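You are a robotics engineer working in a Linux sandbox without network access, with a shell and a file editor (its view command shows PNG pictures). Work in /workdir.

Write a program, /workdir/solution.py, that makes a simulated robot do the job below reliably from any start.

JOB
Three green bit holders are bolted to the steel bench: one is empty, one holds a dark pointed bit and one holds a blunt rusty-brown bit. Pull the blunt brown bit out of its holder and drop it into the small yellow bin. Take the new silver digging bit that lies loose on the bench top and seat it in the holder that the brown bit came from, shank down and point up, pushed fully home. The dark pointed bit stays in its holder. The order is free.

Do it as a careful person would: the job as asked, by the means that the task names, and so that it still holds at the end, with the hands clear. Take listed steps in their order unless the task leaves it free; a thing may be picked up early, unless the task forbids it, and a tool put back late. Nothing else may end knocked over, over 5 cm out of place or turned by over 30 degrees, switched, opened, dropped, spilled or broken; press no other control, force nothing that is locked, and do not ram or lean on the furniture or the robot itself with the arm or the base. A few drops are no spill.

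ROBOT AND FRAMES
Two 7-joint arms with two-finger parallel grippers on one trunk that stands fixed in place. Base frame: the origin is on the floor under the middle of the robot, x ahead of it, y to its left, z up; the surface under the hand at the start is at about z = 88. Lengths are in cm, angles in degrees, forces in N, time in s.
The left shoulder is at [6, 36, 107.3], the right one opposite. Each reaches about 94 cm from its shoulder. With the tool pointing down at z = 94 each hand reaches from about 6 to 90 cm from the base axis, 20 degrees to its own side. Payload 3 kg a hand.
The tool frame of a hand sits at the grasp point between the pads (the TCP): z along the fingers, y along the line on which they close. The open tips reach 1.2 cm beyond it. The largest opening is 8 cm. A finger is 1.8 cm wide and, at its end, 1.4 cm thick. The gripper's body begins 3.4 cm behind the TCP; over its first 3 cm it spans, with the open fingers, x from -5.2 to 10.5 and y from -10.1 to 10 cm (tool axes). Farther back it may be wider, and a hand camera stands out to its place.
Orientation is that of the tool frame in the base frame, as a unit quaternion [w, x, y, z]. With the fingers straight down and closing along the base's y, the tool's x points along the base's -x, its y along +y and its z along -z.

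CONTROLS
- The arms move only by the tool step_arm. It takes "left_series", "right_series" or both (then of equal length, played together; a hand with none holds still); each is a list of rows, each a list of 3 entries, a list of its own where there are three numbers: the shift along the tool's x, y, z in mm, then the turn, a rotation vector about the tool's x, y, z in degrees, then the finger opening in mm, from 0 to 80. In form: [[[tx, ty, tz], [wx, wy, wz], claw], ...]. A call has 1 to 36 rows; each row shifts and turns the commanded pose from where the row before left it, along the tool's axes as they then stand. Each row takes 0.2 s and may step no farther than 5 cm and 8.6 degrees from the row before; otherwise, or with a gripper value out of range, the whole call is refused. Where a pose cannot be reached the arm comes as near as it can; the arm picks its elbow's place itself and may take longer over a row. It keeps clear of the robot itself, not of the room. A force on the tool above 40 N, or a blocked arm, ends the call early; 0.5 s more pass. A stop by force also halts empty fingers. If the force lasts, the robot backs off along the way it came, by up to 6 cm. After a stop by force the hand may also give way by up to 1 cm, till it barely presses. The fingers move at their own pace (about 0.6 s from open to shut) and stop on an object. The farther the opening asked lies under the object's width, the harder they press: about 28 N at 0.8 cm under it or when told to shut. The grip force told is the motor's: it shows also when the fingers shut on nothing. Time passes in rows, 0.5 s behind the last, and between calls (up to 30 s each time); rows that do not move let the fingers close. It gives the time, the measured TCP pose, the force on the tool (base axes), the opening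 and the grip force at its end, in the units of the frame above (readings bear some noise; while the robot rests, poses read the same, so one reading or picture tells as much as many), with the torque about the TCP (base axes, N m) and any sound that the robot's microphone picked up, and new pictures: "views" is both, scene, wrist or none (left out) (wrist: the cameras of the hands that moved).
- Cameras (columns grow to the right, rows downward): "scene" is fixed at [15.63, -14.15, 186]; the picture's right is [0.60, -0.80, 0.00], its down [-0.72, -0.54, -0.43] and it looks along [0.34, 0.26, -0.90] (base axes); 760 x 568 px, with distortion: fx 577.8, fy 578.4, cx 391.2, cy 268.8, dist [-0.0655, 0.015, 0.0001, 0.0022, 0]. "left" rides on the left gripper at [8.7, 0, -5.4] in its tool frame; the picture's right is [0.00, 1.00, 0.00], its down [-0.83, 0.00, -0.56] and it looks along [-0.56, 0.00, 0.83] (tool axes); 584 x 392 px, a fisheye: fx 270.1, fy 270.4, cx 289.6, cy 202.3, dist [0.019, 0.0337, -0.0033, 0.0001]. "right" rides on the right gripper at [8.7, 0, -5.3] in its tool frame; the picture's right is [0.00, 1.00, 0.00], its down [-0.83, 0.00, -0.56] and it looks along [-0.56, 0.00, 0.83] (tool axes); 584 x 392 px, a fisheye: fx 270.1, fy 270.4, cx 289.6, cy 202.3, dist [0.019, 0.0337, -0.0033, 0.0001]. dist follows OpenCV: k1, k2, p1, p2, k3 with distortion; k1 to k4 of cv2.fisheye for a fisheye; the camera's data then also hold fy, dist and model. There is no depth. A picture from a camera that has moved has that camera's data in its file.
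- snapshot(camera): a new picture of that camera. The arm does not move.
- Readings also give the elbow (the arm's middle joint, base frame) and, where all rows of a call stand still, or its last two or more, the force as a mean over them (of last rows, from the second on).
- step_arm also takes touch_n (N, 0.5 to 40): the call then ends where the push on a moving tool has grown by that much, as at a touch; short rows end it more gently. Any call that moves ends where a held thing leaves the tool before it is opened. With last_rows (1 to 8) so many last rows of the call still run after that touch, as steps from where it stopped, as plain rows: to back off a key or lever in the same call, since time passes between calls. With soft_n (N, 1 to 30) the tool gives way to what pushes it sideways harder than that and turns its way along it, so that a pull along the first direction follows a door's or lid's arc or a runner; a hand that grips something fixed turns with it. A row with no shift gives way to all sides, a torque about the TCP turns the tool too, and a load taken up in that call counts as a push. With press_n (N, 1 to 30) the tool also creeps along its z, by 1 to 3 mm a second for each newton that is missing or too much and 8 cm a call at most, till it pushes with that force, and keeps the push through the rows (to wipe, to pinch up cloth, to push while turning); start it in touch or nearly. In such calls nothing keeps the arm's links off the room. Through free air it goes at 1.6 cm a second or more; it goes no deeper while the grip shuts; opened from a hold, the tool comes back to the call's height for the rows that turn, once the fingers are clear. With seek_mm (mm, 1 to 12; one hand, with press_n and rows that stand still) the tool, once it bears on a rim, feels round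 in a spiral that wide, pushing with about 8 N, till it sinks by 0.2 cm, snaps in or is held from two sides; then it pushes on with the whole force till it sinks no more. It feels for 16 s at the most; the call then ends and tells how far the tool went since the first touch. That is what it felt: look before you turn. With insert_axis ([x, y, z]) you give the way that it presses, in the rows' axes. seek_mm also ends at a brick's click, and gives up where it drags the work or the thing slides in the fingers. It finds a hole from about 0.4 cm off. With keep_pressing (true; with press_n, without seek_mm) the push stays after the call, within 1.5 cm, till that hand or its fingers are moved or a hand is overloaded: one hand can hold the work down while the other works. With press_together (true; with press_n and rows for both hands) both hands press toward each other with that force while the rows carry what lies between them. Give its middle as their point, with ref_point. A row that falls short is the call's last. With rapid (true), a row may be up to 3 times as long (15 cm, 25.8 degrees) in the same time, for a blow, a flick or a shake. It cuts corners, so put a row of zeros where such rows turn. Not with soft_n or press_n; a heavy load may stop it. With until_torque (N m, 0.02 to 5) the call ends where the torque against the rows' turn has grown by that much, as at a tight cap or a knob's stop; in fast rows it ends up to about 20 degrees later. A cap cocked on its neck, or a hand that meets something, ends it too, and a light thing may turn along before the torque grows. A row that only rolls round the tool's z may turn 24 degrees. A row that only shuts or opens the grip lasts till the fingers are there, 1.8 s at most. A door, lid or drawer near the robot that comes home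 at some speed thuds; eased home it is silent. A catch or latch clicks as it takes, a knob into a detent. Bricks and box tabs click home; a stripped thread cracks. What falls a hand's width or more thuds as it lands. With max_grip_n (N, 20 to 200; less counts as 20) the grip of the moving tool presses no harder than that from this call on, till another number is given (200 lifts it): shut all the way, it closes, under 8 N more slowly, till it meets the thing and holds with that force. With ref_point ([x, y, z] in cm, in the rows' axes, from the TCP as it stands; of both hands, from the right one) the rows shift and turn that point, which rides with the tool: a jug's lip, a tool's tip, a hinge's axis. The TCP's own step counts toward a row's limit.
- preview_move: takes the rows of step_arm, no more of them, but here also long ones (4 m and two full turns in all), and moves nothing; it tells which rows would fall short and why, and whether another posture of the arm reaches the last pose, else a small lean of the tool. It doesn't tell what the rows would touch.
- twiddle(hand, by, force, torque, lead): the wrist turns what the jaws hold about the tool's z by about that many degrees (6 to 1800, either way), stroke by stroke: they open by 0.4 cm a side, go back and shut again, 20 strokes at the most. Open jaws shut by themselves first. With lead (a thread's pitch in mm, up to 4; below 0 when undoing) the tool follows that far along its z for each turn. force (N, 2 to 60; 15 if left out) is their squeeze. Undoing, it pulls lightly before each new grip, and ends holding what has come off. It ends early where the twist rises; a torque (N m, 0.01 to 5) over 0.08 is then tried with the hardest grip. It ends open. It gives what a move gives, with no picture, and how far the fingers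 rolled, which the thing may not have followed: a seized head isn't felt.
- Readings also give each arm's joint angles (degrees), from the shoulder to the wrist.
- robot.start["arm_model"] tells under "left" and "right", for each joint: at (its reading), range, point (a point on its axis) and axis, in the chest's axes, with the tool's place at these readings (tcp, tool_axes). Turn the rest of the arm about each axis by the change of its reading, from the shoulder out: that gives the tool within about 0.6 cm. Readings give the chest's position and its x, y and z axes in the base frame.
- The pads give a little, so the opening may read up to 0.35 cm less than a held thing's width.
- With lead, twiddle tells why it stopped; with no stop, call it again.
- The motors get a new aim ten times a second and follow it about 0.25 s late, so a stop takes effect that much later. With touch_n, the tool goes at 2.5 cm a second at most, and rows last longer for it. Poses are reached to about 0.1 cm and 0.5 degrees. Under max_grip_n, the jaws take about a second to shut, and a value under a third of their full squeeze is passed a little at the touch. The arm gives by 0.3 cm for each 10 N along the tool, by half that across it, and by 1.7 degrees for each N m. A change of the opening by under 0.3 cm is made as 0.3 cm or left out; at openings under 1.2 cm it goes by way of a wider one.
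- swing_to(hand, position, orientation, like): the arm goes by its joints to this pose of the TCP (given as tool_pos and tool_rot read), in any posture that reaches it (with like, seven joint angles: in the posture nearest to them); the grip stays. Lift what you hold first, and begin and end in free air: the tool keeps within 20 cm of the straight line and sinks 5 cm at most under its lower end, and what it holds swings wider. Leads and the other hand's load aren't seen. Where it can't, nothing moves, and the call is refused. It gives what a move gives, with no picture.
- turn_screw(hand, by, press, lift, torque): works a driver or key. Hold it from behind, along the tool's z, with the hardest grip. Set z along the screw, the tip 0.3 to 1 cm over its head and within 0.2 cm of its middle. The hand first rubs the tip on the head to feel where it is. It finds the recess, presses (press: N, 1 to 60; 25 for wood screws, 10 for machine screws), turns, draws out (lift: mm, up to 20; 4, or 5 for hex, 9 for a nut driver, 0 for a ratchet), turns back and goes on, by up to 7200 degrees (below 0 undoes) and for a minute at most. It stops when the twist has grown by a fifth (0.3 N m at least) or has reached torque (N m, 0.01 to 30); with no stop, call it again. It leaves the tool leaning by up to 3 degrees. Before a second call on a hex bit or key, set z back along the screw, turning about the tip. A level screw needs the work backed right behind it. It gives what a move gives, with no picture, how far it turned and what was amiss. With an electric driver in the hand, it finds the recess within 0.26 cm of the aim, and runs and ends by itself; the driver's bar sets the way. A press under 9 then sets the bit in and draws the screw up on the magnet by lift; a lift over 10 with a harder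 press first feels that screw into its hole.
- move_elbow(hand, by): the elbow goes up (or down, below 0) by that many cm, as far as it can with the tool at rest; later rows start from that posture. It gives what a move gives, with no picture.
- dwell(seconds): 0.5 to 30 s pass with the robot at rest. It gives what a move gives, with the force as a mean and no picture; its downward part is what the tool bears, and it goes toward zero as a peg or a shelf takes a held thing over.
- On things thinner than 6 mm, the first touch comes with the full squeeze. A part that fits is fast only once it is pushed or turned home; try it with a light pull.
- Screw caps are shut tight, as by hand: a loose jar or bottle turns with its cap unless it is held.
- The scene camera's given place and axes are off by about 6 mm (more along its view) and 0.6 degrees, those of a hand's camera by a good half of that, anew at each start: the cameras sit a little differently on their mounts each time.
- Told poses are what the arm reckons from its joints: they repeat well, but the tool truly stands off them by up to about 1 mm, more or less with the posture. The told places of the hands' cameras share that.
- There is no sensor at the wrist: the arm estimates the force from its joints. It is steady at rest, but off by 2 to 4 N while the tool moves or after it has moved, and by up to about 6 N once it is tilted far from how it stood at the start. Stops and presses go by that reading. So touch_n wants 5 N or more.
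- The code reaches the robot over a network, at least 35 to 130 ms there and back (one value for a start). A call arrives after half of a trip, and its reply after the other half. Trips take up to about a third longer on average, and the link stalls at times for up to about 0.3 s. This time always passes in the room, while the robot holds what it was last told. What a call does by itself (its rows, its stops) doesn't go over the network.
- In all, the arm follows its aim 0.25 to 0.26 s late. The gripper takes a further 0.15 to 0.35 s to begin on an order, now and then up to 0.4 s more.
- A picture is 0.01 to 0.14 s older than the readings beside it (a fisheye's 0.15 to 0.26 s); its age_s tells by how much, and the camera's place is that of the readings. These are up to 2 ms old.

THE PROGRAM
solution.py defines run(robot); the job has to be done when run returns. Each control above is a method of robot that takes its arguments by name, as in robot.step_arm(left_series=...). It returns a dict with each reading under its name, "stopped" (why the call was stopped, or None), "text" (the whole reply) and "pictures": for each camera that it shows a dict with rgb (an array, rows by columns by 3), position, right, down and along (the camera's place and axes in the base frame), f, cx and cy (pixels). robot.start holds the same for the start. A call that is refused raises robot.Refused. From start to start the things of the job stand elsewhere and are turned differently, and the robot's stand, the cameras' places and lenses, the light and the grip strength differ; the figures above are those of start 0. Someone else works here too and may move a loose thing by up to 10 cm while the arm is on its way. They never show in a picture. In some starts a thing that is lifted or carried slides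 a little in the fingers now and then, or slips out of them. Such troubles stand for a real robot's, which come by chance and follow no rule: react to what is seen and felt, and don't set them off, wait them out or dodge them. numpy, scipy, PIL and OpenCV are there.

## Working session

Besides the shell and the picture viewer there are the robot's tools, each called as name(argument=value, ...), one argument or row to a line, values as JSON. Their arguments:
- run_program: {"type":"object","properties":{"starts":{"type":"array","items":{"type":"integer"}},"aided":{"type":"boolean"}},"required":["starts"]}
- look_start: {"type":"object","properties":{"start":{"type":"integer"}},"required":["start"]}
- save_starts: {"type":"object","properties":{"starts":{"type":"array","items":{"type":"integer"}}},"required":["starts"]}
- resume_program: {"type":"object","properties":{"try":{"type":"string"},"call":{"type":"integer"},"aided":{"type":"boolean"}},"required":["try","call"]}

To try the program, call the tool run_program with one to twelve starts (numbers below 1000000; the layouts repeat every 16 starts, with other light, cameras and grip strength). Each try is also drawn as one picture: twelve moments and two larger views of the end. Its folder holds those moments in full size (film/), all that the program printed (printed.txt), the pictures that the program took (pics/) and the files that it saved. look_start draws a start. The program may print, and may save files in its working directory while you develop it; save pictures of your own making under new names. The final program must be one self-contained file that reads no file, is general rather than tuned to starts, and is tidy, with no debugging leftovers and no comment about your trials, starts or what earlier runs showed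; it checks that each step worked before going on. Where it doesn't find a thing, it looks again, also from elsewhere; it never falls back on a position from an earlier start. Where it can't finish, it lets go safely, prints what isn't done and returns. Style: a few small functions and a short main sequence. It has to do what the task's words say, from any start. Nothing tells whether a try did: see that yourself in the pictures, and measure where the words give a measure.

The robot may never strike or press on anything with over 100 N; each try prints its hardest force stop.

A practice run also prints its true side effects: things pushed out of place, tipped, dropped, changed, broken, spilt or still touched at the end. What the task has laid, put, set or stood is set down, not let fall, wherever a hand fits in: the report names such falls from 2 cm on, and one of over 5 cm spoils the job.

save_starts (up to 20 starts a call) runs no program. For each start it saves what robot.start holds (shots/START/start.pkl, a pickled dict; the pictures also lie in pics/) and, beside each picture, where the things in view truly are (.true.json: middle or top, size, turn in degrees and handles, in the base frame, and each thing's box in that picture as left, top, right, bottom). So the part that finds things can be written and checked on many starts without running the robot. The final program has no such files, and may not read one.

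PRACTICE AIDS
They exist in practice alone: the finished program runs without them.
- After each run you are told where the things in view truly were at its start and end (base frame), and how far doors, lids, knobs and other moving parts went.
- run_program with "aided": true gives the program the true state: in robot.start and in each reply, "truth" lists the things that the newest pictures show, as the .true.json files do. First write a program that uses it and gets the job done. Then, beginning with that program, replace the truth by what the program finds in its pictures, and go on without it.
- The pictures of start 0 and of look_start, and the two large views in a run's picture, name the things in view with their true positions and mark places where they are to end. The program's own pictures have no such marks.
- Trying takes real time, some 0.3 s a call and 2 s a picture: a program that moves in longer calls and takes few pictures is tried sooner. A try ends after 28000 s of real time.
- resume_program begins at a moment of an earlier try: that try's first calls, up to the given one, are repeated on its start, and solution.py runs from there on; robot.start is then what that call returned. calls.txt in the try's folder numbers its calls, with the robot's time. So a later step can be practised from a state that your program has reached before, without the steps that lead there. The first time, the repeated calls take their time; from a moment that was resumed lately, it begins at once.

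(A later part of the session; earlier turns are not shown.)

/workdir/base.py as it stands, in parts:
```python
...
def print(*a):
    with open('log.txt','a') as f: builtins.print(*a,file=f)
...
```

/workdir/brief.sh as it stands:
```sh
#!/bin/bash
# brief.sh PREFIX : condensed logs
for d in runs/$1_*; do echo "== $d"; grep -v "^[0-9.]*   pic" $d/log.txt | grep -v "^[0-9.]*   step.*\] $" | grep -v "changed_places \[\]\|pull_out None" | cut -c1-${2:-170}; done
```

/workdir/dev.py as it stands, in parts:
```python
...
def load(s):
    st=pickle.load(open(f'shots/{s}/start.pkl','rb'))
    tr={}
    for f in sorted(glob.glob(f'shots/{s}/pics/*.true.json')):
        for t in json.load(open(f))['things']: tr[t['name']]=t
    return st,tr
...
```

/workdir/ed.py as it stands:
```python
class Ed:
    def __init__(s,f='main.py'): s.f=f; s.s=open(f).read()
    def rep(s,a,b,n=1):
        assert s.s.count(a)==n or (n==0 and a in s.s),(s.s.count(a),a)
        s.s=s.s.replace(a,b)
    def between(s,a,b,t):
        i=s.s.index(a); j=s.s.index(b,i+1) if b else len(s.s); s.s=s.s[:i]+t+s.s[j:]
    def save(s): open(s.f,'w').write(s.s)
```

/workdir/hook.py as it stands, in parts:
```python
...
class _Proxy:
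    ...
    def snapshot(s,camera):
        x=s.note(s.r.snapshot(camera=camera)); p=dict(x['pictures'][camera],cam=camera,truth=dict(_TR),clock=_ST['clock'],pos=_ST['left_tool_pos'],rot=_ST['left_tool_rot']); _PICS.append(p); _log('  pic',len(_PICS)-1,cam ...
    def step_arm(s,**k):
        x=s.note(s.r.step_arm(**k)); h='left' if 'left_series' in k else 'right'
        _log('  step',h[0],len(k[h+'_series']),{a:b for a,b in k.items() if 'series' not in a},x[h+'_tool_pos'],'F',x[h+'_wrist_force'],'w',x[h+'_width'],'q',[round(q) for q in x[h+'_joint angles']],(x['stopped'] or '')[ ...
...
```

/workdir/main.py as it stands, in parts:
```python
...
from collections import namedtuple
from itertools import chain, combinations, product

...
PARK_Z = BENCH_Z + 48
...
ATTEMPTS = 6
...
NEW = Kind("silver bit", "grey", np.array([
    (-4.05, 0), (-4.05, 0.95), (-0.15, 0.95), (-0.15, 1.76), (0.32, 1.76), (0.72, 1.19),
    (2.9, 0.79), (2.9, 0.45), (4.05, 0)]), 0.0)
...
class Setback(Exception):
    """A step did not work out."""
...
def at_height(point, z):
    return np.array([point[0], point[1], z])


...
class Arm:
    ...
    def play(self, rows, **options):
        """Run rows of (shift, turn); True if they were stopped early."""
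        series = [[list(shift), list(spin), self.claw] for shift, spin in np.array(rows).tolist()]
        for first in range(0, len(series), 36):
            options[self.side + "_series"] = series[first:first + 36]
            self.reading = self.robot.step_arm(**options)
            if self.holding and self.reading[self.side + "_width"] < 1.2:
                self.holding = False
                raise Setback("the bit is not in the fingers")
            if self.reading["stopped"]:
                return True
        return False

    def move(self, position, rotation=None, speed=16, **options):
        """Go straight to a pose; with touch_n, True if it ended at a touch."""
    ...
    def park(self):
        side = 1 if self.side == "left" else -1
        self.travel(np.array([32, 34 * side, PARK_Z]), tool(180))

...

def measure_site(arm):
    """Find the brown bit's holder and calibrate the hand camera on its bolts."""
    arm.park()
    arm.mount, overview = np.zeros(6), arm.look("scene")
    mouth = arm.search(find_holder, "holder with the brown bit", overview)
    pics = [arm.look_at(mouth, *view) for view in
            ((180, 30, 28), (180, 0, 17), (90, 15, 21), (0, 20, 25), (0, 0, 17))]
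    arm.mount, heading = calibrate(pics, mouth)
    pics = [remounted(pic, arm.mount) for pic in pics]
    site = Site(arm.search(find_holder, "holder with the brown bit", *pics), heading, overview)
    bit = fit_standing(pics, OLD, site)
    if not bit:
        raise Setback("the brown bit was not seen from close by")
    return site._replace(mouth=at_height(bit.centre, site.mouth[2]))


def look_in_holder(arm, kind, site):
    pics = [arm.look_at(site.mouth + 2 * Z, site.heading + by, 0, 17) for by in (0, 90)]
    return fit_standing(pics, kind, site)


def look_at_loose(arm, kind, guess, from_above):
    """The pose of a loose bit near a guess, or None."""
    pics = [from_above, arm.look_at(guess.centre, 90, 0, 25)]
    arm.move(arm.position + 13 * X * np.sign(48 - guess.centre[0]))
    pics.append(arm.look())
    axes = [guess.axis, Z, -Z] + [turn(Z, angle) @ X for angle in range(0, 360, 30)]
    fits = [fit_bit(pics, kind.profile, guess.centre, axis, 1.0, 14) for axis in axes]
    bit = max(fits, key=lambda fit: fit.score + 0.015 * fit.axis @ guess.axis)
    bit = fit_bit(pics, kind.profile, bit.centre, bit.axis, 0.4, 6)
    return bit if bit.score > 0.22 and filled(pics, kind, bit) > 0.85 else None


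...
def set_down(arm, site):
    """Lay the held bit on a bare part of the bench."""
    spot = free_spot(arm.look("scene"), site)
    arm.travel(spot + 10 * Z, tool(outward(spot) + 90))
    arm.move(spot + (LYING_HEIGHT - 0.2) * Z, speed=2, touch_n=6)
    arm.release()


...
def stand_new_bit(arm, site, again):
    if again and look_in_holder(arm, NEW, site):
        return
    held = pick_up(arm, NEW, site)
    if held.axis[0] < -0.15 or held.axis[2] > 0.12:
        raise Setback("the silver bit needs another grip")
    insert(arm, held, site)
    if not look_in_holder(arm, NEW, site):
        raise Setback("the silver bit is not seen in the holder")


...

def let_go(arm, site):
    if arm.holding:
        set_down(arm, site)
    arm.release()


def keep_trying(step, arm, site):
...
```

run_program(
  starts=[14,15,17,19],
  aided=true,
)

```text
start 14: the program ran to its end; ended at 170 s after 104 calls; force stops 0; side effects: none; picture: runs/009_start14/film.png
truly, at the start (base frame, cm): first bit holder middle [43.0, 7.0, 90.4], turned 90.0 degrees; blunt digging bit middle [43.0, 7.0, 92.4], turned 90.0 degrees; swarf bin middle [87.2, -5.8, 91.7], turned -71.0 degrees; new digging bit middle [64.0, -13.9, 89.6], turned -180.0 degrees; rivet press crank middle [55.0, -26.9, 110.3], turned to 0.0 degrees (shut 0.0, open 1130.0); rivet press ram middle [55.0, -32.0, 98.0], slid to 0.0 (shut 0.0, open 2.6); headed boom pin middle [44.0, -10.0, 95.7], slid to 0.0 (shut 0.0, open 1.2); part-worn digging bit middle [43.0, 15.5, 93.0], turned 90.0 degrees; third tooth nut middle [62.0, 22.0, 94.0], turned to 45.0 degrees (shut -1080.0, open 60.0); first tooth nut middle [62.0, -2.0, 94.0], turned to 45.0 degrees (shut -1080.0, open 60.0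); second tooth nut middle [62.0, 10.0, 94.0], turned to 45.0 degrees (shut -1080.0, open 60.0); arbor press lever middle [54.4, -58.2, 134.4], turned to -0.0 degrees (shut 0.0, open 110.0); new spark plug middle [68.0, 40.0, 90.8], turned 90.0 degrees; joining pin middle [81.0, -20.0, 90.9], slid to 0.0 (shut 0.0, open 1.0); joining link middle [81.0, -20.0, 89.8], turned 90.0 degrees; hub bearing middle [79.0, -38.0, 93.3], slid to 0.0 (shut 0.0, open 1.5)
truly, at the end (base frame, cm): first bit holder middle [43.0, 7.0, 90.4], turned 90.0 degrees; blunt digging bit middle [88.7, -6.1, 89.9], turned 62.0 degrees; swarf bin middle [87.3, -5.8, 91.7], turned -71.0 degrees; new digging bit middle [43.0, 7.0, 93.3], turned 90.0 degrees; arbor press lever middle [54.4, -58.2, 134.4], turned to -0.0 degrees (shut 0.0, open 110.0); rivet press crank middle [55.0, -26.9, 110.3], turned to 0.0 degrees (shut 0.0, open 1130.0)
truly, parts that move: rivet press crank turns from 0 (shut) to 1130 (open) degrees: 0 at the start, 0 to 0 on the way, 0 at the end; rivet press ram slides from 0 (shut) to 26 (open) mm: 0 at the start, 0 to 0 on the way, 0 at the end; headed boom pin slides from 0 (shut) to 12 (open) mm: 0 at the start, 0 to 0 on the way, 0 at the end; third tooth nut turns from -1080 (shut) to 60 (open) degrees: 45 at the start, 45 to 45 on the way, 45 at the end; first tooth nut turns from -1080 (shut) to 60 (open) degrees: 45 at the start, 45 to 45 on the way, 45 at the end; second tooth nut turns from -1080 (shut) to 60 (open) degrees: 45 at the start, 45 to 45 on the way, 45 at the end; arbor press lever turns from 0 (shut) to 110 (open) degrees: -0 at the start, -0 to -0 on the way, -0 at the end; joining pin slides from 0 (shut) to 10 (open) mm: 0 at the start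, 0 to 0 on the way, 0 at the end
Done.

start 15: the program ran to its end; ended at 164 s after 107 calls; force stops 0; side effects: none; picture: runs/009_start15/film.png
truly, at the start (base frame, cm): first bit holder middle [33.0, 12.0, 90.4], turned 90.0 degrees; blunt digging bit middle [33.0, 12.0, 92.4], turned 90.0 degrees; swarf bin middle [73.1, 13.8, 91.7], turned -105.0 degrees; new digging bit middle [54.0, -8.9, 89.6], turned -180.0 degrees; rivet press crank middle [45.0, -21.9, 110.3], turned to 0.0 degrees (shut 0.0, open 1130.0); third tooth nut middle [52.0, 27.0, 94.0], turned to 45.0 degrees (shut -1080.0, open 60.0); second tooth nut middle [52.0, 15.0, 94.0], turned to 45.0 degrees (shut -1080.0, open 60.0); new spark plug middle [58.0, 45.0, 90.8], turned 90.0 degrees; part-worn digging bit middle [33.0, 20.5, 93.0], turned 90.0 degrees; new oil filter middle [71.0, 52.0, 92.4], turned 90.0 degrees; first tooth nut middle [52.0, 3.0, 94.0], turned to 45.0 degrees (shut -1080.0, open 60.0); arbor press lever middle [44.4, -53.2, 134.4], turned to -0.0 degrees (shut 0.0, open 110.0); hub bearing middle [69.0, -33.0, 93.3], slid to 0.0 (shut 0.0, open 1.5); headed boom pin middle [34.0, -5.0, 95.7], slid to 0.0 (shut 0.0, open 1.2); joining pin middle [71.0, -15.0, 90.9], slid to 0.0 (shut 0.0, open 1.0); joining link middle [71.0, -15.0, 89.8], turned 90.0 degrees
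truly, at the end (base frame, cm): first bit holder middle [33.0, 12.0, 90.4], turned 90.0 degrees; blunt digging bit middle [74.4, 13.5, 91.6], turned 71.0 degrees; swarf bin middle [73.1, 13.8, 91.7], turned -105.0 degrees; new digging bit middle [33.0, 12.0, 93.3], turned 100.0 degrees; arbor press lever middle [44.4, -53.2, 134.4], turned to -0.0 degrees (shut 0.0, open 110.0); rivet press crank middle [45.0, -21.9, 110.3], turned to 0.0 degrees (shut 0.0, open 1130.0); arbor press ram middle [52.0, -59.0, 114.2], slid to -0.0 (shut 0.0, open 7.0); rivet press ram middle [45.0, -27.0, 98.0], slid to 0.0 (shut 0.0, open 2.6); part-worn digging bit middle [33.0, 20.5, 93.0], turned 90.0 degrees
truly, parts that move: rivet press crank turns from 0 (shut) to 1130 (open) degrees: 0 at the start, 0 to 0 on the way, 0 at the end; third tooth nut turns from -1080 (shut) to 60 (open) degrees: 45 at the start, 45 to 45 on the way, 45 at the end; second tooth nut turns from -1080 (shut) to 60 (open) degrees: 45 at the start, 45 to 45 on the way, 45 at the end; first tooth nut turns from -1080 (shut) to 60 (open) degrees: 45 at the start, 45 to 45 on the way, 45 at the end; arbor press lever turns from 0 (shut) to 110 (open) degrees: -0 at the start, -0 to -0 on the way, -0 at the end; hub bearing slides from 0 (shut) to 15 (open) mm: 0 at the start, 0 to 0 on the way, 0 at the end; headed boom pin slides from 0 (shut) to 12 (open) mm: 0 at the start, 0 to 0 on the way, 0 at the end; joining pin slides from 0 (shut) to 10 (open) mm: 0 at the start, 0 to 0 on the way, 0 at the end
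Done.

start 17: the program ran to its end; ended at 169 s after 104 calls; force stops 0; side effects: none; picture: runs/009_start17/film.png
truly, at the start (base frame, cm): first bit holder middle [33.0, 2.0, 90.4], turned 90.0 degrees; blunt digging bit middle [33.0, 2.0, 92.4], turned 90.0 degrees; swarf bin middle [79.6, 3.0, 91.7], turned 48.0 degrees; new digging bit middle [54.0, -18.9, 89.6], turned -180.0 degrees; rivet press crank middle [45.0, -31.9, 110.3], turned to 0.0 degrees (shut 0.0, open 1130.0); rivet press ram middle [45.0, -37.0, 98.0], slid to 0.0 (shut 0.0, open 2.6); third tooth nut middle [52.0, 17.0, 94.0], turned to 45.0 degrees (shut -1080.0, open 60.0); second tooth nut middle [52.0, 5.0, 94.0], turned to 45.0 degrees (shut -1080.0, open 60.0); headed boom pin middle [34.0, -15.0, 95.7], slid to 0.0 (shut 0.0, open 1.2); first tooth nut middle [52.0, -7.0, 94.0], turned to 45.0 degrees (shut -1080.0, open 60.0); new spark plug middle [58.0, 35.0, 90.8], turned 90.0 degrees; joining pin middle [71.0, -25.0, 90.9], slid to 0.0 (shut 0.0, open 1.0); new oil filter middle [71.0, 42.0, 92.4], turned 90.0 degrees; joining link middle [71.0, -25.0, 89.8], turned 90.0 degrees; hub bearing middle [69.0, -43.0, 93.3], slid to 0.0 (shut 0.0, open 1.5); part-worn digging bit middle [33.0, 10.5, 93.0], turned 90.0 degrees
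truly, at the end (base frame, cm): first bit holder middle [33.0, 2.0, 90.4], turned 90.0 degrees; blunt digging bit middle [75.8, 2.5, 89.9], turned 30.0 degrees; swarf bin middle [79.5, 3.1, 91.7], turned 48.0 degrees; new digging bit middle [33.1, 2.0, 93.3], turned 93.0 degrees; rivet press crank middle [45.0, -31.9, 110.3], turned to 0.0 degrees (shut 0.0, open 1130.0); arbor press lever middle [44.4, -63.2, 134.4], turned to -0.0 degrees (shut 0.0, open 110.0); rivet press ram middle [45.0, -37.0, 98.0], slid to 0.0 (shut 0.0, open 2.6); sooty spark plug middle [46.0, 68.0, 117.3], turned 90.0 degrees; headed boom pin middle [34.0, -15.0, 95.7], slid to 0.0 (shut 0.0, open 1.2)
truly, parts that move: rivet press crank turns from 0 (shut) to 1130 (open) degrees: 0 at the start, 0 to 0 on the way, 0 at the end; rivet press ram slides from 0 (shut) to 26 (open) mm: 0 at the start, 0 to 0 on the way, 0 at the end; third tooth nut turns from -1080 (shut) to 60 (open) degrees: 45 at the start, 45 to 45 on the way, 45 at the end; second tooth nut turns from -1080 (shut) to 60 (open) degrees: 45 at the start, 45 to 45 on the way, 45 at the end; headed boom pin slides from 0 (shut) to 12 (open) mm: 0 at the start, 0 to 0 on the way, 0 at the end; first tooth nut turns from -1080 (shut) to 60 (open) degrees: 45 at the start, 45 to 45 on the way, 45 at the end; joining pin slides from 0 (shut) to 10 (open) mm: 0 at the start, 0 to 0 on the way, 0 at the end; hub bearing slides from 0 (shut) to 15 (open) mm: 0 at the start, 0 to 0 on the way, 0 at the end
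Done.

start 19: the program ran to its end; ended at 169 s after 107 calls; force stops 0; side effects: none; picture: runs/009_start19/film.png
truly, at the start (base frame, cm): first bit holder middle [38.0, 7.0, 90.4], turned 90.0 degrees; blunt digging bit middle [38.0, 7.0, 92.4], turned 90.0 degrees; swarf bin middle [81.8, -4.4, 91.7], turned 162.0 degrees; new digging bit middle [59.0, -13.9, 89.6], turned -180.0 degrees; rivet press crank middle [50.0, -26.9, 110.3], turned to 0.0 degrees (shut 0.0, open 1130.0); rivet press ram middle [50.0, -32.0, 98.0], slid to 0.0 (shut 0.0, open 2.6); first tooth nut middle [57.0, -2.0, 94.0], turned to 45.0 degrees (shut -1080.0, open 60.0); third tooth nut middle [57.0, 22.0, 94.0], turned to 45.0 degrees (shut -1080.0, open 60.0); headed boom pin middle [39.0, -10.0, 95.7], slid to 0.0 (shut 0.0, open 1.2); joining pin middle [76.0, -20.0, 90.9], slid to 0.0 (shut 0.0, open 1.0); hub bearing middle [74.0, -38.0, 93.3], slid to 0.0 (shut 0.0, open 1.5); joining link middle [76.0, -20.0, 89.8], turned 90.0 degrees; second tooth nut middle [57.0, 10.0, 94.0], turned to 45.0 degrees (shut -1080.0, open 60.0); idler hub middle [74.0, -38.0, 90.2], turned 90.0 degrees; arbor press lever middle [49.4, -58.2, 134.4], turned to -0.0 degrees (shut 0.0, open 110.0); part-worn digging bit middle [38.0, 15.5, 93.0], turned 90.0 degrees
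truly, at the end (base frame, cm): first bit holder middle [38.0, 7.0, 90.4], turned 90.0 degrees; blunt digging bit middle [81.8, -0.2, 90.0], turned -116.0 degrees; swarf bin middle [81.3, -4.2, 91.7], turned 163.0 degrees; new digging bit middle [38.1, 7.0, 93.3], turned 90.0 degrees; arbor press lever middle [49.4, -58.2, 134.4], turned to -0.0 degrees (shut 0.0, open 110.0); rivet press crank middle [50.0, -26.9, 110.3], turned to 0.0 degrees (shut 0.0, open 1130.0); rivet press ram middle [50.0, -32.0, 98.0], slid to 0.0 (shut 0.0, open 2.6); arbor press ram middle [57.0, -64.0, 114.2], slid to -0.0 (shut 0.0, open 7.0)
truly, parts that move: rivet press crank turns from 0 (shut) to 1130 (open) degrees: 0 at the start, 0 to 0 on the way, 0 at the end; rivet press ram slides from 0 (shut) to 26 (open) mm: 0 at the start, 0 to 0 on the way, 0 at the end; first tooth nut turns from -1080 (shut) to 60 (open) degrees: 45 at the start, 45 to 45 on the way, 45 at the end; third tooth nut turns from -1080 (shut) to 60 (open) degrees: 45 at the start, 45 to 45 on the way, 45 at the end; headed boom pin slides from 0 (shut) to 12 (open) mm: 0 at the start, 0 to 0 on the way, 0 at the end; joining pin slides from 0 (shut) to 10 (open) mm: 0 at the start, 0 to 0 on the way, 0 at the end; hub bearing slides from 0 (shut) to 15 (open) mm: 0 at the start, 0 to 0 on the way, 0 at the end; second tooth nut turns from -1080 (shut) to 60 (open) degrees: 45 at the start, 45 to 45 on the way, 45 at the end
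Done.
```

```bash
cd /workdir && ./brief.sh 009 150
```

```text
== runs/009_start14
6.6 find_holder [42.17  6.79 92.7 ]
29.6 calibrate [[-0.28 -0.18 -0.47 -0.01 -0.   -0.  ], -0.10491085543071677]
29.6 find_holder [42.97  6.99 92.7 ]
29.6 filled 1.0
29.6 fit_standing Bit([43.02  7.01 93.17] [0. 0. 1.] 0.71) ([43.0, 7.0, 92.4], 90.0, 0)
29.6 measure_site Site([43.02  7.01 92.7 ] -0.1) ([43.0, 7.0, 92.4], 90.0, 0)
29.6 find_bin [86.82 -6.46 88.  ] ([87.2, -5.8, 91.7], -71.0, 0)
48.0 find_bin [87.78 -5.64 88.  ] ([87.2, -5.8, 91.7], -71.0, 0)
56.0 find_bin [87.85 -5.65 88.  ] ([87.3, -5.8, 91.7], -71.0, 0)
56.0 lies_in_bin True ([88.7, -6.1, 89.9], 62.0, 81) ([87.3, -5.8, 91.7], -71.0, 0)
68.8 lying_guesses [Bit([ 63.4 -14.6  89.6] [0. 1. 0.] 0.88), Bit([35.6  8.8 89.6] [0. 1. 0.] 0.77), Bit([42.2 42.2 89.6] [0.98 0.17 0.  ] 0.72)]
78.6 lying_guesses [Bit([ 64.4 -14.   89.6] [0. 1. 0.] 0.89)]
90.0 filled 0.9924242424242424
90.0 look_at_loose Bit([ 63.94 -13.97  89.41] [0.02 1.   0.03] 0.24) ([64.0, -13.9, 89.6], -180.0, 89)
110.9 pick_up Bit([ 0.01 -0.    0.11] [ 1. -0. -0.] 0.39) ([64.0, -13.9, 93.6], 180.0, 89)
118.2 look_in_hand Bit([ 0.09 -0.01  0.14] [ 1.   -0.02  0.  ] 0.48) true in tool [0.06 0.01 0.02] (90.0, 1)
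121.2 look_in_hand Bit([ 0.06 -0.03  0.15] [ 1.   -0.02 -0.  ] 0.48) true in tool [ 0.04 -0.01  0.04] (90.0, 0)
126.2 look_in_hand Bit([ 0.01 -0.02  0.15] [ 1.   -0.02  0.  ] 0.45) true in tool [0.   0.03 0.11] (90.0, 1)
129.1 insert None ([43.0, 7.0, 94.9], 90.0, 1)
139.1 filled 1.0
139.1 fit_standing Bit([42.97  7.06 94.81] [-0.01 -0.    1.  ] 0.49) ([43.0, 7.0, 94.9], 90.0, 1)
164.3 filled 1.0
164.3 fit_standing Bit([42.99  7.02 93.13] [-0.01 -0.01  1.  ] 0.50) ([43.0, 7.0, 93.3], 90.0, 0)
164.3 press_home None ([43.0, 7.0, 93.3], 90.0, 0)
== runs/009_start15
7.5 find_holder [32.46 12.21 92.7 ]
29.1 calibrate [[-0.13 -0.55 -0.36 -0.01 -0.    0.  ], 0.3163888316525174]
29.1 find_holder [32.99 12.03 92.7 ]
29.1 filled 1.0
29.1 fit_standing Bit([33.08 12.01 93.2 ] [0. 0. 1.] 0.71) ([33.0, 12.0, 92.4], 90.0, 0)
29.1 measure_site Site([33.08 12.01 92.7 ] 0.3) ([33.0, 12.0, 92.4], 90.0, 0)
29.1 find_bin [72.57 14.01 88.  ] ([73.1, 13.8, 91.7], -105.0, 0)
46.1 find_bin [74.32 13.63 88.  ] ([73.1, 13.8, 91.7], -105.0, 0)
48.2 find_bin [74.54 13.51 88.  ] ([73.1, 13.8, 91.7], -105.0, 0)
58.2 find_bin [74.51 13.55 88.  ] ([73.1, 13.8, 91.7], -105.0, 0)
58.2 lies_in_bin True ([74.4, 13.5, 91.6], 71.0, 0) ([73.1, 13.8, 91.7], -105.0, 0)
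69.1 lying_guesses [Bit([53.6 -9.  89.6] [0. 1. 0.] 0.85), Bit([26.  -4.6 89.6] [-0.17  0.98  0.  ] 0.73), Bit([25.6 17.4 89.6] [0. 1. 0.] 0.73), Bit(
69.1 changed_places [[26.97 43.8  90.5 ], [23.26 43.91 90.5 ]]
78.3 lying_guesses [Bit([54.6 -9.2 89.6] [0. 1. 0.] 0.86)]
88.9 filled 0.9962121212121212
88.9 look_at_loose Bit([54.04 -8.97 89.4 ] [0.01 1.   0.01] 0.25) ([54.0, -8.9, 89.6], -180.0, 89)
108.0 pick_up Bit([ 0.01 -0.   -0.07] [ 1. -0.  0.] 0.41) ([54.0, -9.0, 93.6], 180.0, 89)
115.0 look_in_hand Bit([-0.02  0.05 -0.04] [ 1.   -0.02 -0.01] 0.47) true in tool [-0.11 -0.05 -0.1 ] (99.0, 2)
117.5 look_in_hand Bit([ 0.01  0.06 -0.06] [ 1.   -0.02 -0.01] 0.51) true in tool [-0.1  -0.02 -0.09] (100.0, 0)
122.2 look_in_hand Bit([ 0.01  0.06 -0.04] [ 1.   -0.02 -0.01] 0.48) true in tool [-0.07 -0.02 -0.03] (100.0, 1)
124.4 insert None ([33.1, 12.0, 94.9], 100.0, 1)
133.9 filled 1.0
133.9 fit_standing Bit([33.14 12.   94.72] [ 0.01 -0.02  1.  ] 0.50) ([33.1, 12.0, 94.9], 100.0, 1)
158.1 filled 1.0
158.1 fit_standing Bit([33.09 11.99 93.14] [-0.   -0.01  1.  ] 0.53) ([33.0, 12.0, 93.3], 100.0, 1)
158.1 press_home None ([33.0, 12.0, 93.3], 100.0, 1)
== runs/009_start17
7.5 find_holder [33.1  2.3 92.7]
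32.1 calibrate [[ 0.1  -0.61 -0.42 -0.   -0.   -0.  ], -0.22129194225567517]
32.1 find_holder [32.92  2.02 92.7 ]
32.1 filled 1.0
32.1 fit_standing Bit([33.    2.03 93.22] [-0.  0.  1.] 0.70) ([33.0, 2.0, 92.4], 90.0, 0)
32.1 measure_site Site([33.    2.03 92.7 ] -0.2) ([33.0, 2.0, 92.4], 90.0, 0)
32.1 find_bin [80.07  3.7  88.  ] ([79.6, 3.0, 91.7], 48.0, 0)
50.5 find_bin [79.37  3.19 88.  ] ([79.6, 3.0, 91.7], 48.0, 0)
60.0 find_bin [79.18  3.33 88.  ] ([79.5, 3.1, 91.7], 48.0, 0)
60.0 lies_in_bin True ([75.8, 2.5, 89.9], 30.0, 81) ([79.5, 3.1, 91.7], 48.0, 0)
71.3 lying_guesses [Bit([ 54.4 -19.   89.6] [0. 1. 0.] 0.88), Bit([ 69.  -40.   89.6] [-1.  0.  0.] 0.74), Bit([ 20.  -33.6  89.6] [0. 1. 0.] 0.73), B
80.7 lying_guesses [Bit([ 54.4 -19.   89.6] [0. 1. 0.] 0.87)]
91.8 filled 0.9924242424242424
91.8 look_at_loose Bit([ 53.96 -18.98  89.46] [ 0.02  1.   -0.03] 0.24) ([54.0, -18.9, 89.6], -180.0, 89)
112.0 pick_up Bit([-0.01 -0.    0.01] [ 1. -0.  0.] 0.40) ([54.0, -18.9, 93.6], -180.0, 89)
119.1 look_in_hand Bit([0.01 0.01 0.09] [ 1.   -0.01 -0.  ] 0.44) true in tool [-0.06  0.03  0.19] (94.0, 1)
122.0 look_in_hand Bit([0.01 0.02 0.09] [ 1. -0.  0.] 0.44) true in tool [-0.15  0.01  0.16] (93.0, 1)
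125.4   step l 9 {'touch_n': 8} [32.93, 2.04, 95.76] F [-0.5, -1.3, -0.3] w 3.5 q [67, 6, 12, 155, -102, 88, -19] stopped in row 8 (left hand): the fo
126.5 look_in_hand Bit([-0.06 -0.05  0.08] [ 1.   -0.    0.05] 0.46) true in tool [-0.16  0.03  0.17] (93.0, 1)
128.4 insert None ([33.1, 2.0, 95.6], 93.0, 1)
138.0 filled 1.0
138.0 fit_standing Bit([33.06  2.07 95.48] [ 0.02 -0.    1.  ] 0.49) ([33.1, 2.0, 95.6], 93.0, 1)
162.9 filled 1.0
162.9 fit_standing Bit([33.06  2.03 93.14] [ 0. -0.  1.] 0.51) ([33.1, 2.0, 93.3], 93.0, 1)
162.9 press_home None ([33.1, 2.0, 93.3], 93.0, 1)
== runs/009_start19
7.6 find_holder [37.76  6.73 92.7 ]
30.5 calibrate [[ 0.19 -0.14  0.37 -0.    0.    0.  ], 0.509777107287249]
30.5 find_holder [37.97  7.05 92.7 ]
30.5 filled 1.0
30.5 fit_standing Bit([38.03  7.07 93.24] [-0. -0.  1.] 0.69) ([38.0, 7.0, 92.4], 90.0, 0)
30.5 measure_site Site([38.03  7.07 92.7 ] 0.5) ([38.0, 7.0, 92.4], 90.0, 0)
30.5 find_bin [81.63 -5.01 88.  ] ([81.8, -4.4, 91.7], 162.0, 0)
47.9 find_bin [82.48 -5.16 88.  ] ([81.8, -4.4, 91.7], 162.0, 0)
56.3 find_bin [80.97 -4.75 88.  ] ([81.3, -4.2, 91.7], 163.0, 0)
58.4 find_bin [81.03 -4.77 88.  ] ([81.3, -4.2, 91.7], 163.0, 0)
58.4 lies_in_bin True ([81.8, -0.2, 90.0], -116.0, 90) ([81.3, -4.2, 91.7], 163.0, 0)
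70.4 lying_guesses [Bit([ 58.8 -14.8  89.6] [0. 1. 0.] 0.86), Bit([48.4 -1.6 89.6] [ 0.17 -0.98  0.  ] 0.73), Bit([31.4 13.2 89.6] [-0. -1.  0.] 0.72)
79.8 lying_guesses [Bit([ 59.4 -14.   89.6] [0. 1. 0.] 0.89)]
90.7 filled 1.0
90.7 look_at_loose Bit([ 59.06 -13.89  89.46] [ 0.01  1.   -0.01] 0.24) ([59.0, -13.9, 89.6], -180.0, 89)
111.7 pick_up Bit([-0.06 -0.    0.02] [ 1. -0.  0.] 0.41) ([59.0, -13.9, 93.6], 180.0, 89)
118.9 look_in_hand Bit([-0.04  0.08  0.07] [ 1.   -0.01 -0.01] 0.45) true in tool [-0.12  0.12  0.1 ] (90.0, 1)
121.7 look_in_hand Bit([-0.03  0.07  0.06] [ 1.   -0.01 -0.01] 0.47) true in tool [-0.14  0.06  0.1 ] (90.0, 1)
126.4 look_in_hand Bit([0.03 0.1  0.04] [ 1.   -0.03  0.01] 0.43) true in tool [-0.08  0.04  0.12] (90.0, 2)
129.1 insert None ([38.1, 7.1, 94.9], 90.0, 2)
138.7 filled 1.0
138.7 fit_standing Bit([38.17  7.09 94.76] [0.02 0.   1.  ] 0.47) ([38.1, 7.1, 94.9], 90.0, 2)
163.1 filled 1.0
163.1 fit_standing Bit([38.15  7.06 93.21] [0.02 0.   1.  ] 0.49) ([38.1, 7.0, 93.3], 90.0, 2)
163.1 press_home None ([38.1, 7.0, 93.3], 90.0, 2)
```

```bash
cd /workdir && python3 - <<'E'
from ed import Ed
e=Ed()
e.rep('from itertools','from contextlib import suppress\nfrom itertools')
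e.rep('''            self.reading = self.robot.step_arm(**options)
''','''            try:
                self.reading = self.robot.step_arm(**options)
            except self.robot.Refused as refusal:
                raise Setback(f"a move was refused ({refusal})") from refusal
''')
e.rep('def measure_site(arm):','def measure_site(arm, again):')
e.rep('bit.score > 0.22 and','bit.score > 0.17 and')
e.rep('''    if again and look_in_holder(arm, NEW, site):
        return
''','''    if arm.holding:
        set_down(arm, site)
    elif again and look_in_holder(arm, NEW, site):
        return
''')
e.between('def let_go',None,'''def keep_trying(step, *args):
    for attempt in range(ATTEMPTS - 1):
        try:
            return step(*args, again=attempt > 0)
        except Setback as setback:
            print(f"Trying again: {setback}.")
    return step(*args, again=True)


def run(robot):
    arm, other, site = Arm(robot, "left"), Arm(robot, "right"), None
    to_do = {discard_old_bit: "dropping the brown bit into the bin",
             stand_new_bit: "standing the silver bit in the holder",
             press_home: "pushing the silver bit home"}
    try:
        other.move(at_height(other.position, PARK_Z - 6))
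        other.park()
        site = keep_trying(measure_site, arm)
        for step in list(to_do):
            keep_trying(step, arm, site)
            del to_do[step]
        print("Done.")
    except Setback as setback:
        print(f"Stopped: {setback}. Not done: {', '.join(to_do.values())}.")
    with suppress(Setback):
        if arm.holding:
            set_down(arm, site)
        arm.park()
''')
e.save()
from dev import *
for s in range(16):
    st,_=load(s); print(s,st['left_tool_pos'],st['right_tool_pos'],st['left_tool_rot'],st['chest position'])
E
cat main.py hook.py > solution.py
cat > brief2.sh <<'E'
#!/bin/bash
for d in runs/$1_*; do echo "== $d  widths: $(grep -o ' w [0-9.]*' $d/log.txt | awk '$2<4.3 && $2>0.1 {printf "%.1f\n",$2}' | uniq | tr '\n' ' ') loose: $(grep look_at_loose $d/log.txt | grep -o '\] 0\.[0-9]*)\|None' | tr '\n' ' ') hand: $(grep look_in_hand $d/log.txt | tail -1 | cut -d' ' -f3- | cut -c1-60) end: $(grep fit_standing $d/log.txt | tail -1 | cut -d' ' -f3- | cut -c1-60)"; grep "SETBACK" $d/log.txt | cut -c1-150; done
E
chmod +x brief2.sh
```

```text
0 [50.85, 22.95, 125.16] [62.92, -25.21, 120.96] [0.0, 0.0, 1.0, 0.0] [0.01, -0.0, 107.32]
1 [46.89, 12.29, 120.03] [58.41, -28.23, 125.56] [-0.001, 0.0, 1.0, 0.0] [-0.0, 0.02, 107.31]
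2 [51.36, 31.93, 124.84] [54.83, -11.55, 124.25] [0.0, 0.0, 1.0, 0.0] [-0.0, 0.0, 107.3]
3 [59.91, 28.18, 122.96] [60.26, -20.53, 125.39] [0.0, -0.001, 1.0, 0.0] [-0.02, 0.01, 107.3]
4 [52.37, 22.79, 124.07] [55.34, -20.46, 119.54] [0.0, 0.0, 1.0, 0.0] [0.01, -0.0, 107.29]
5 [50.2, 29.92, 119.97] [54.42, -22.53, 118.48] [0.0, 0.0, 1.0, 0.0] [-0.01, -0.02, 107.29]
6 [52.53, 23.94, 120.5] [55.78, -12.49, 120.62] [0.0, 0.0, 1.0, 0.0] [-0.01, 0.01, 107.32]
7 [57.93, 34.45, 125.59] [62.48, -26.25, 122.27] [0.0, 0.0, 1.0, 0.0] [0.0, 0.01, 107.31]
8 [46.41, 22.63, 118.76] [51.92, -16.62, 119.9] [0.0, -0.001, 1.0, 0.0] [0.01, -0.01, 107.28]
9 [54.49, 23.74, 125.46] [56.71, -25.67, 126.46] [0.0, -0.001, 1.0, 0.0] [-0.02, -0.01, 107.3]
10 [57.73, 17.27, 123.28] [54.6, -33.34, 122.18] [-0.001, 0.0, 1.0, 0.0] [-0.01, 0.02, 107.29]
11 [43.29, 28.86, 116.67] [57.68, -16.78, 127.14] [-0.001, -0.001, 1.0, 0.0] [0.0, 0.01, 107.3]
12 [47.98, 27.78, 120.91] [49.61, -14.09, 117.13] [0.001, 0.0, 1.0, 0.0] [-0.0, 0.0, 107.31]
13 [61.46, 22.01, 124.69] [63.01, -21.15, 120.0] [0.0, -0.002, 1.0, 0.0] [-0.02, 0.0, 107.3]
14 [46.86, 23.91, 123.45] [49.53, -19.47, 121.53] [0.0, 0.0, 1.0, 0.0] [-0.0, -0.01, 107.31]
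15 [51.94, 32.07, 116.94] [53.93, -18.56, 124.41] [0.001, 0.0, 1.0, 0.0] [-0.0, -0.01, 107.32]
```

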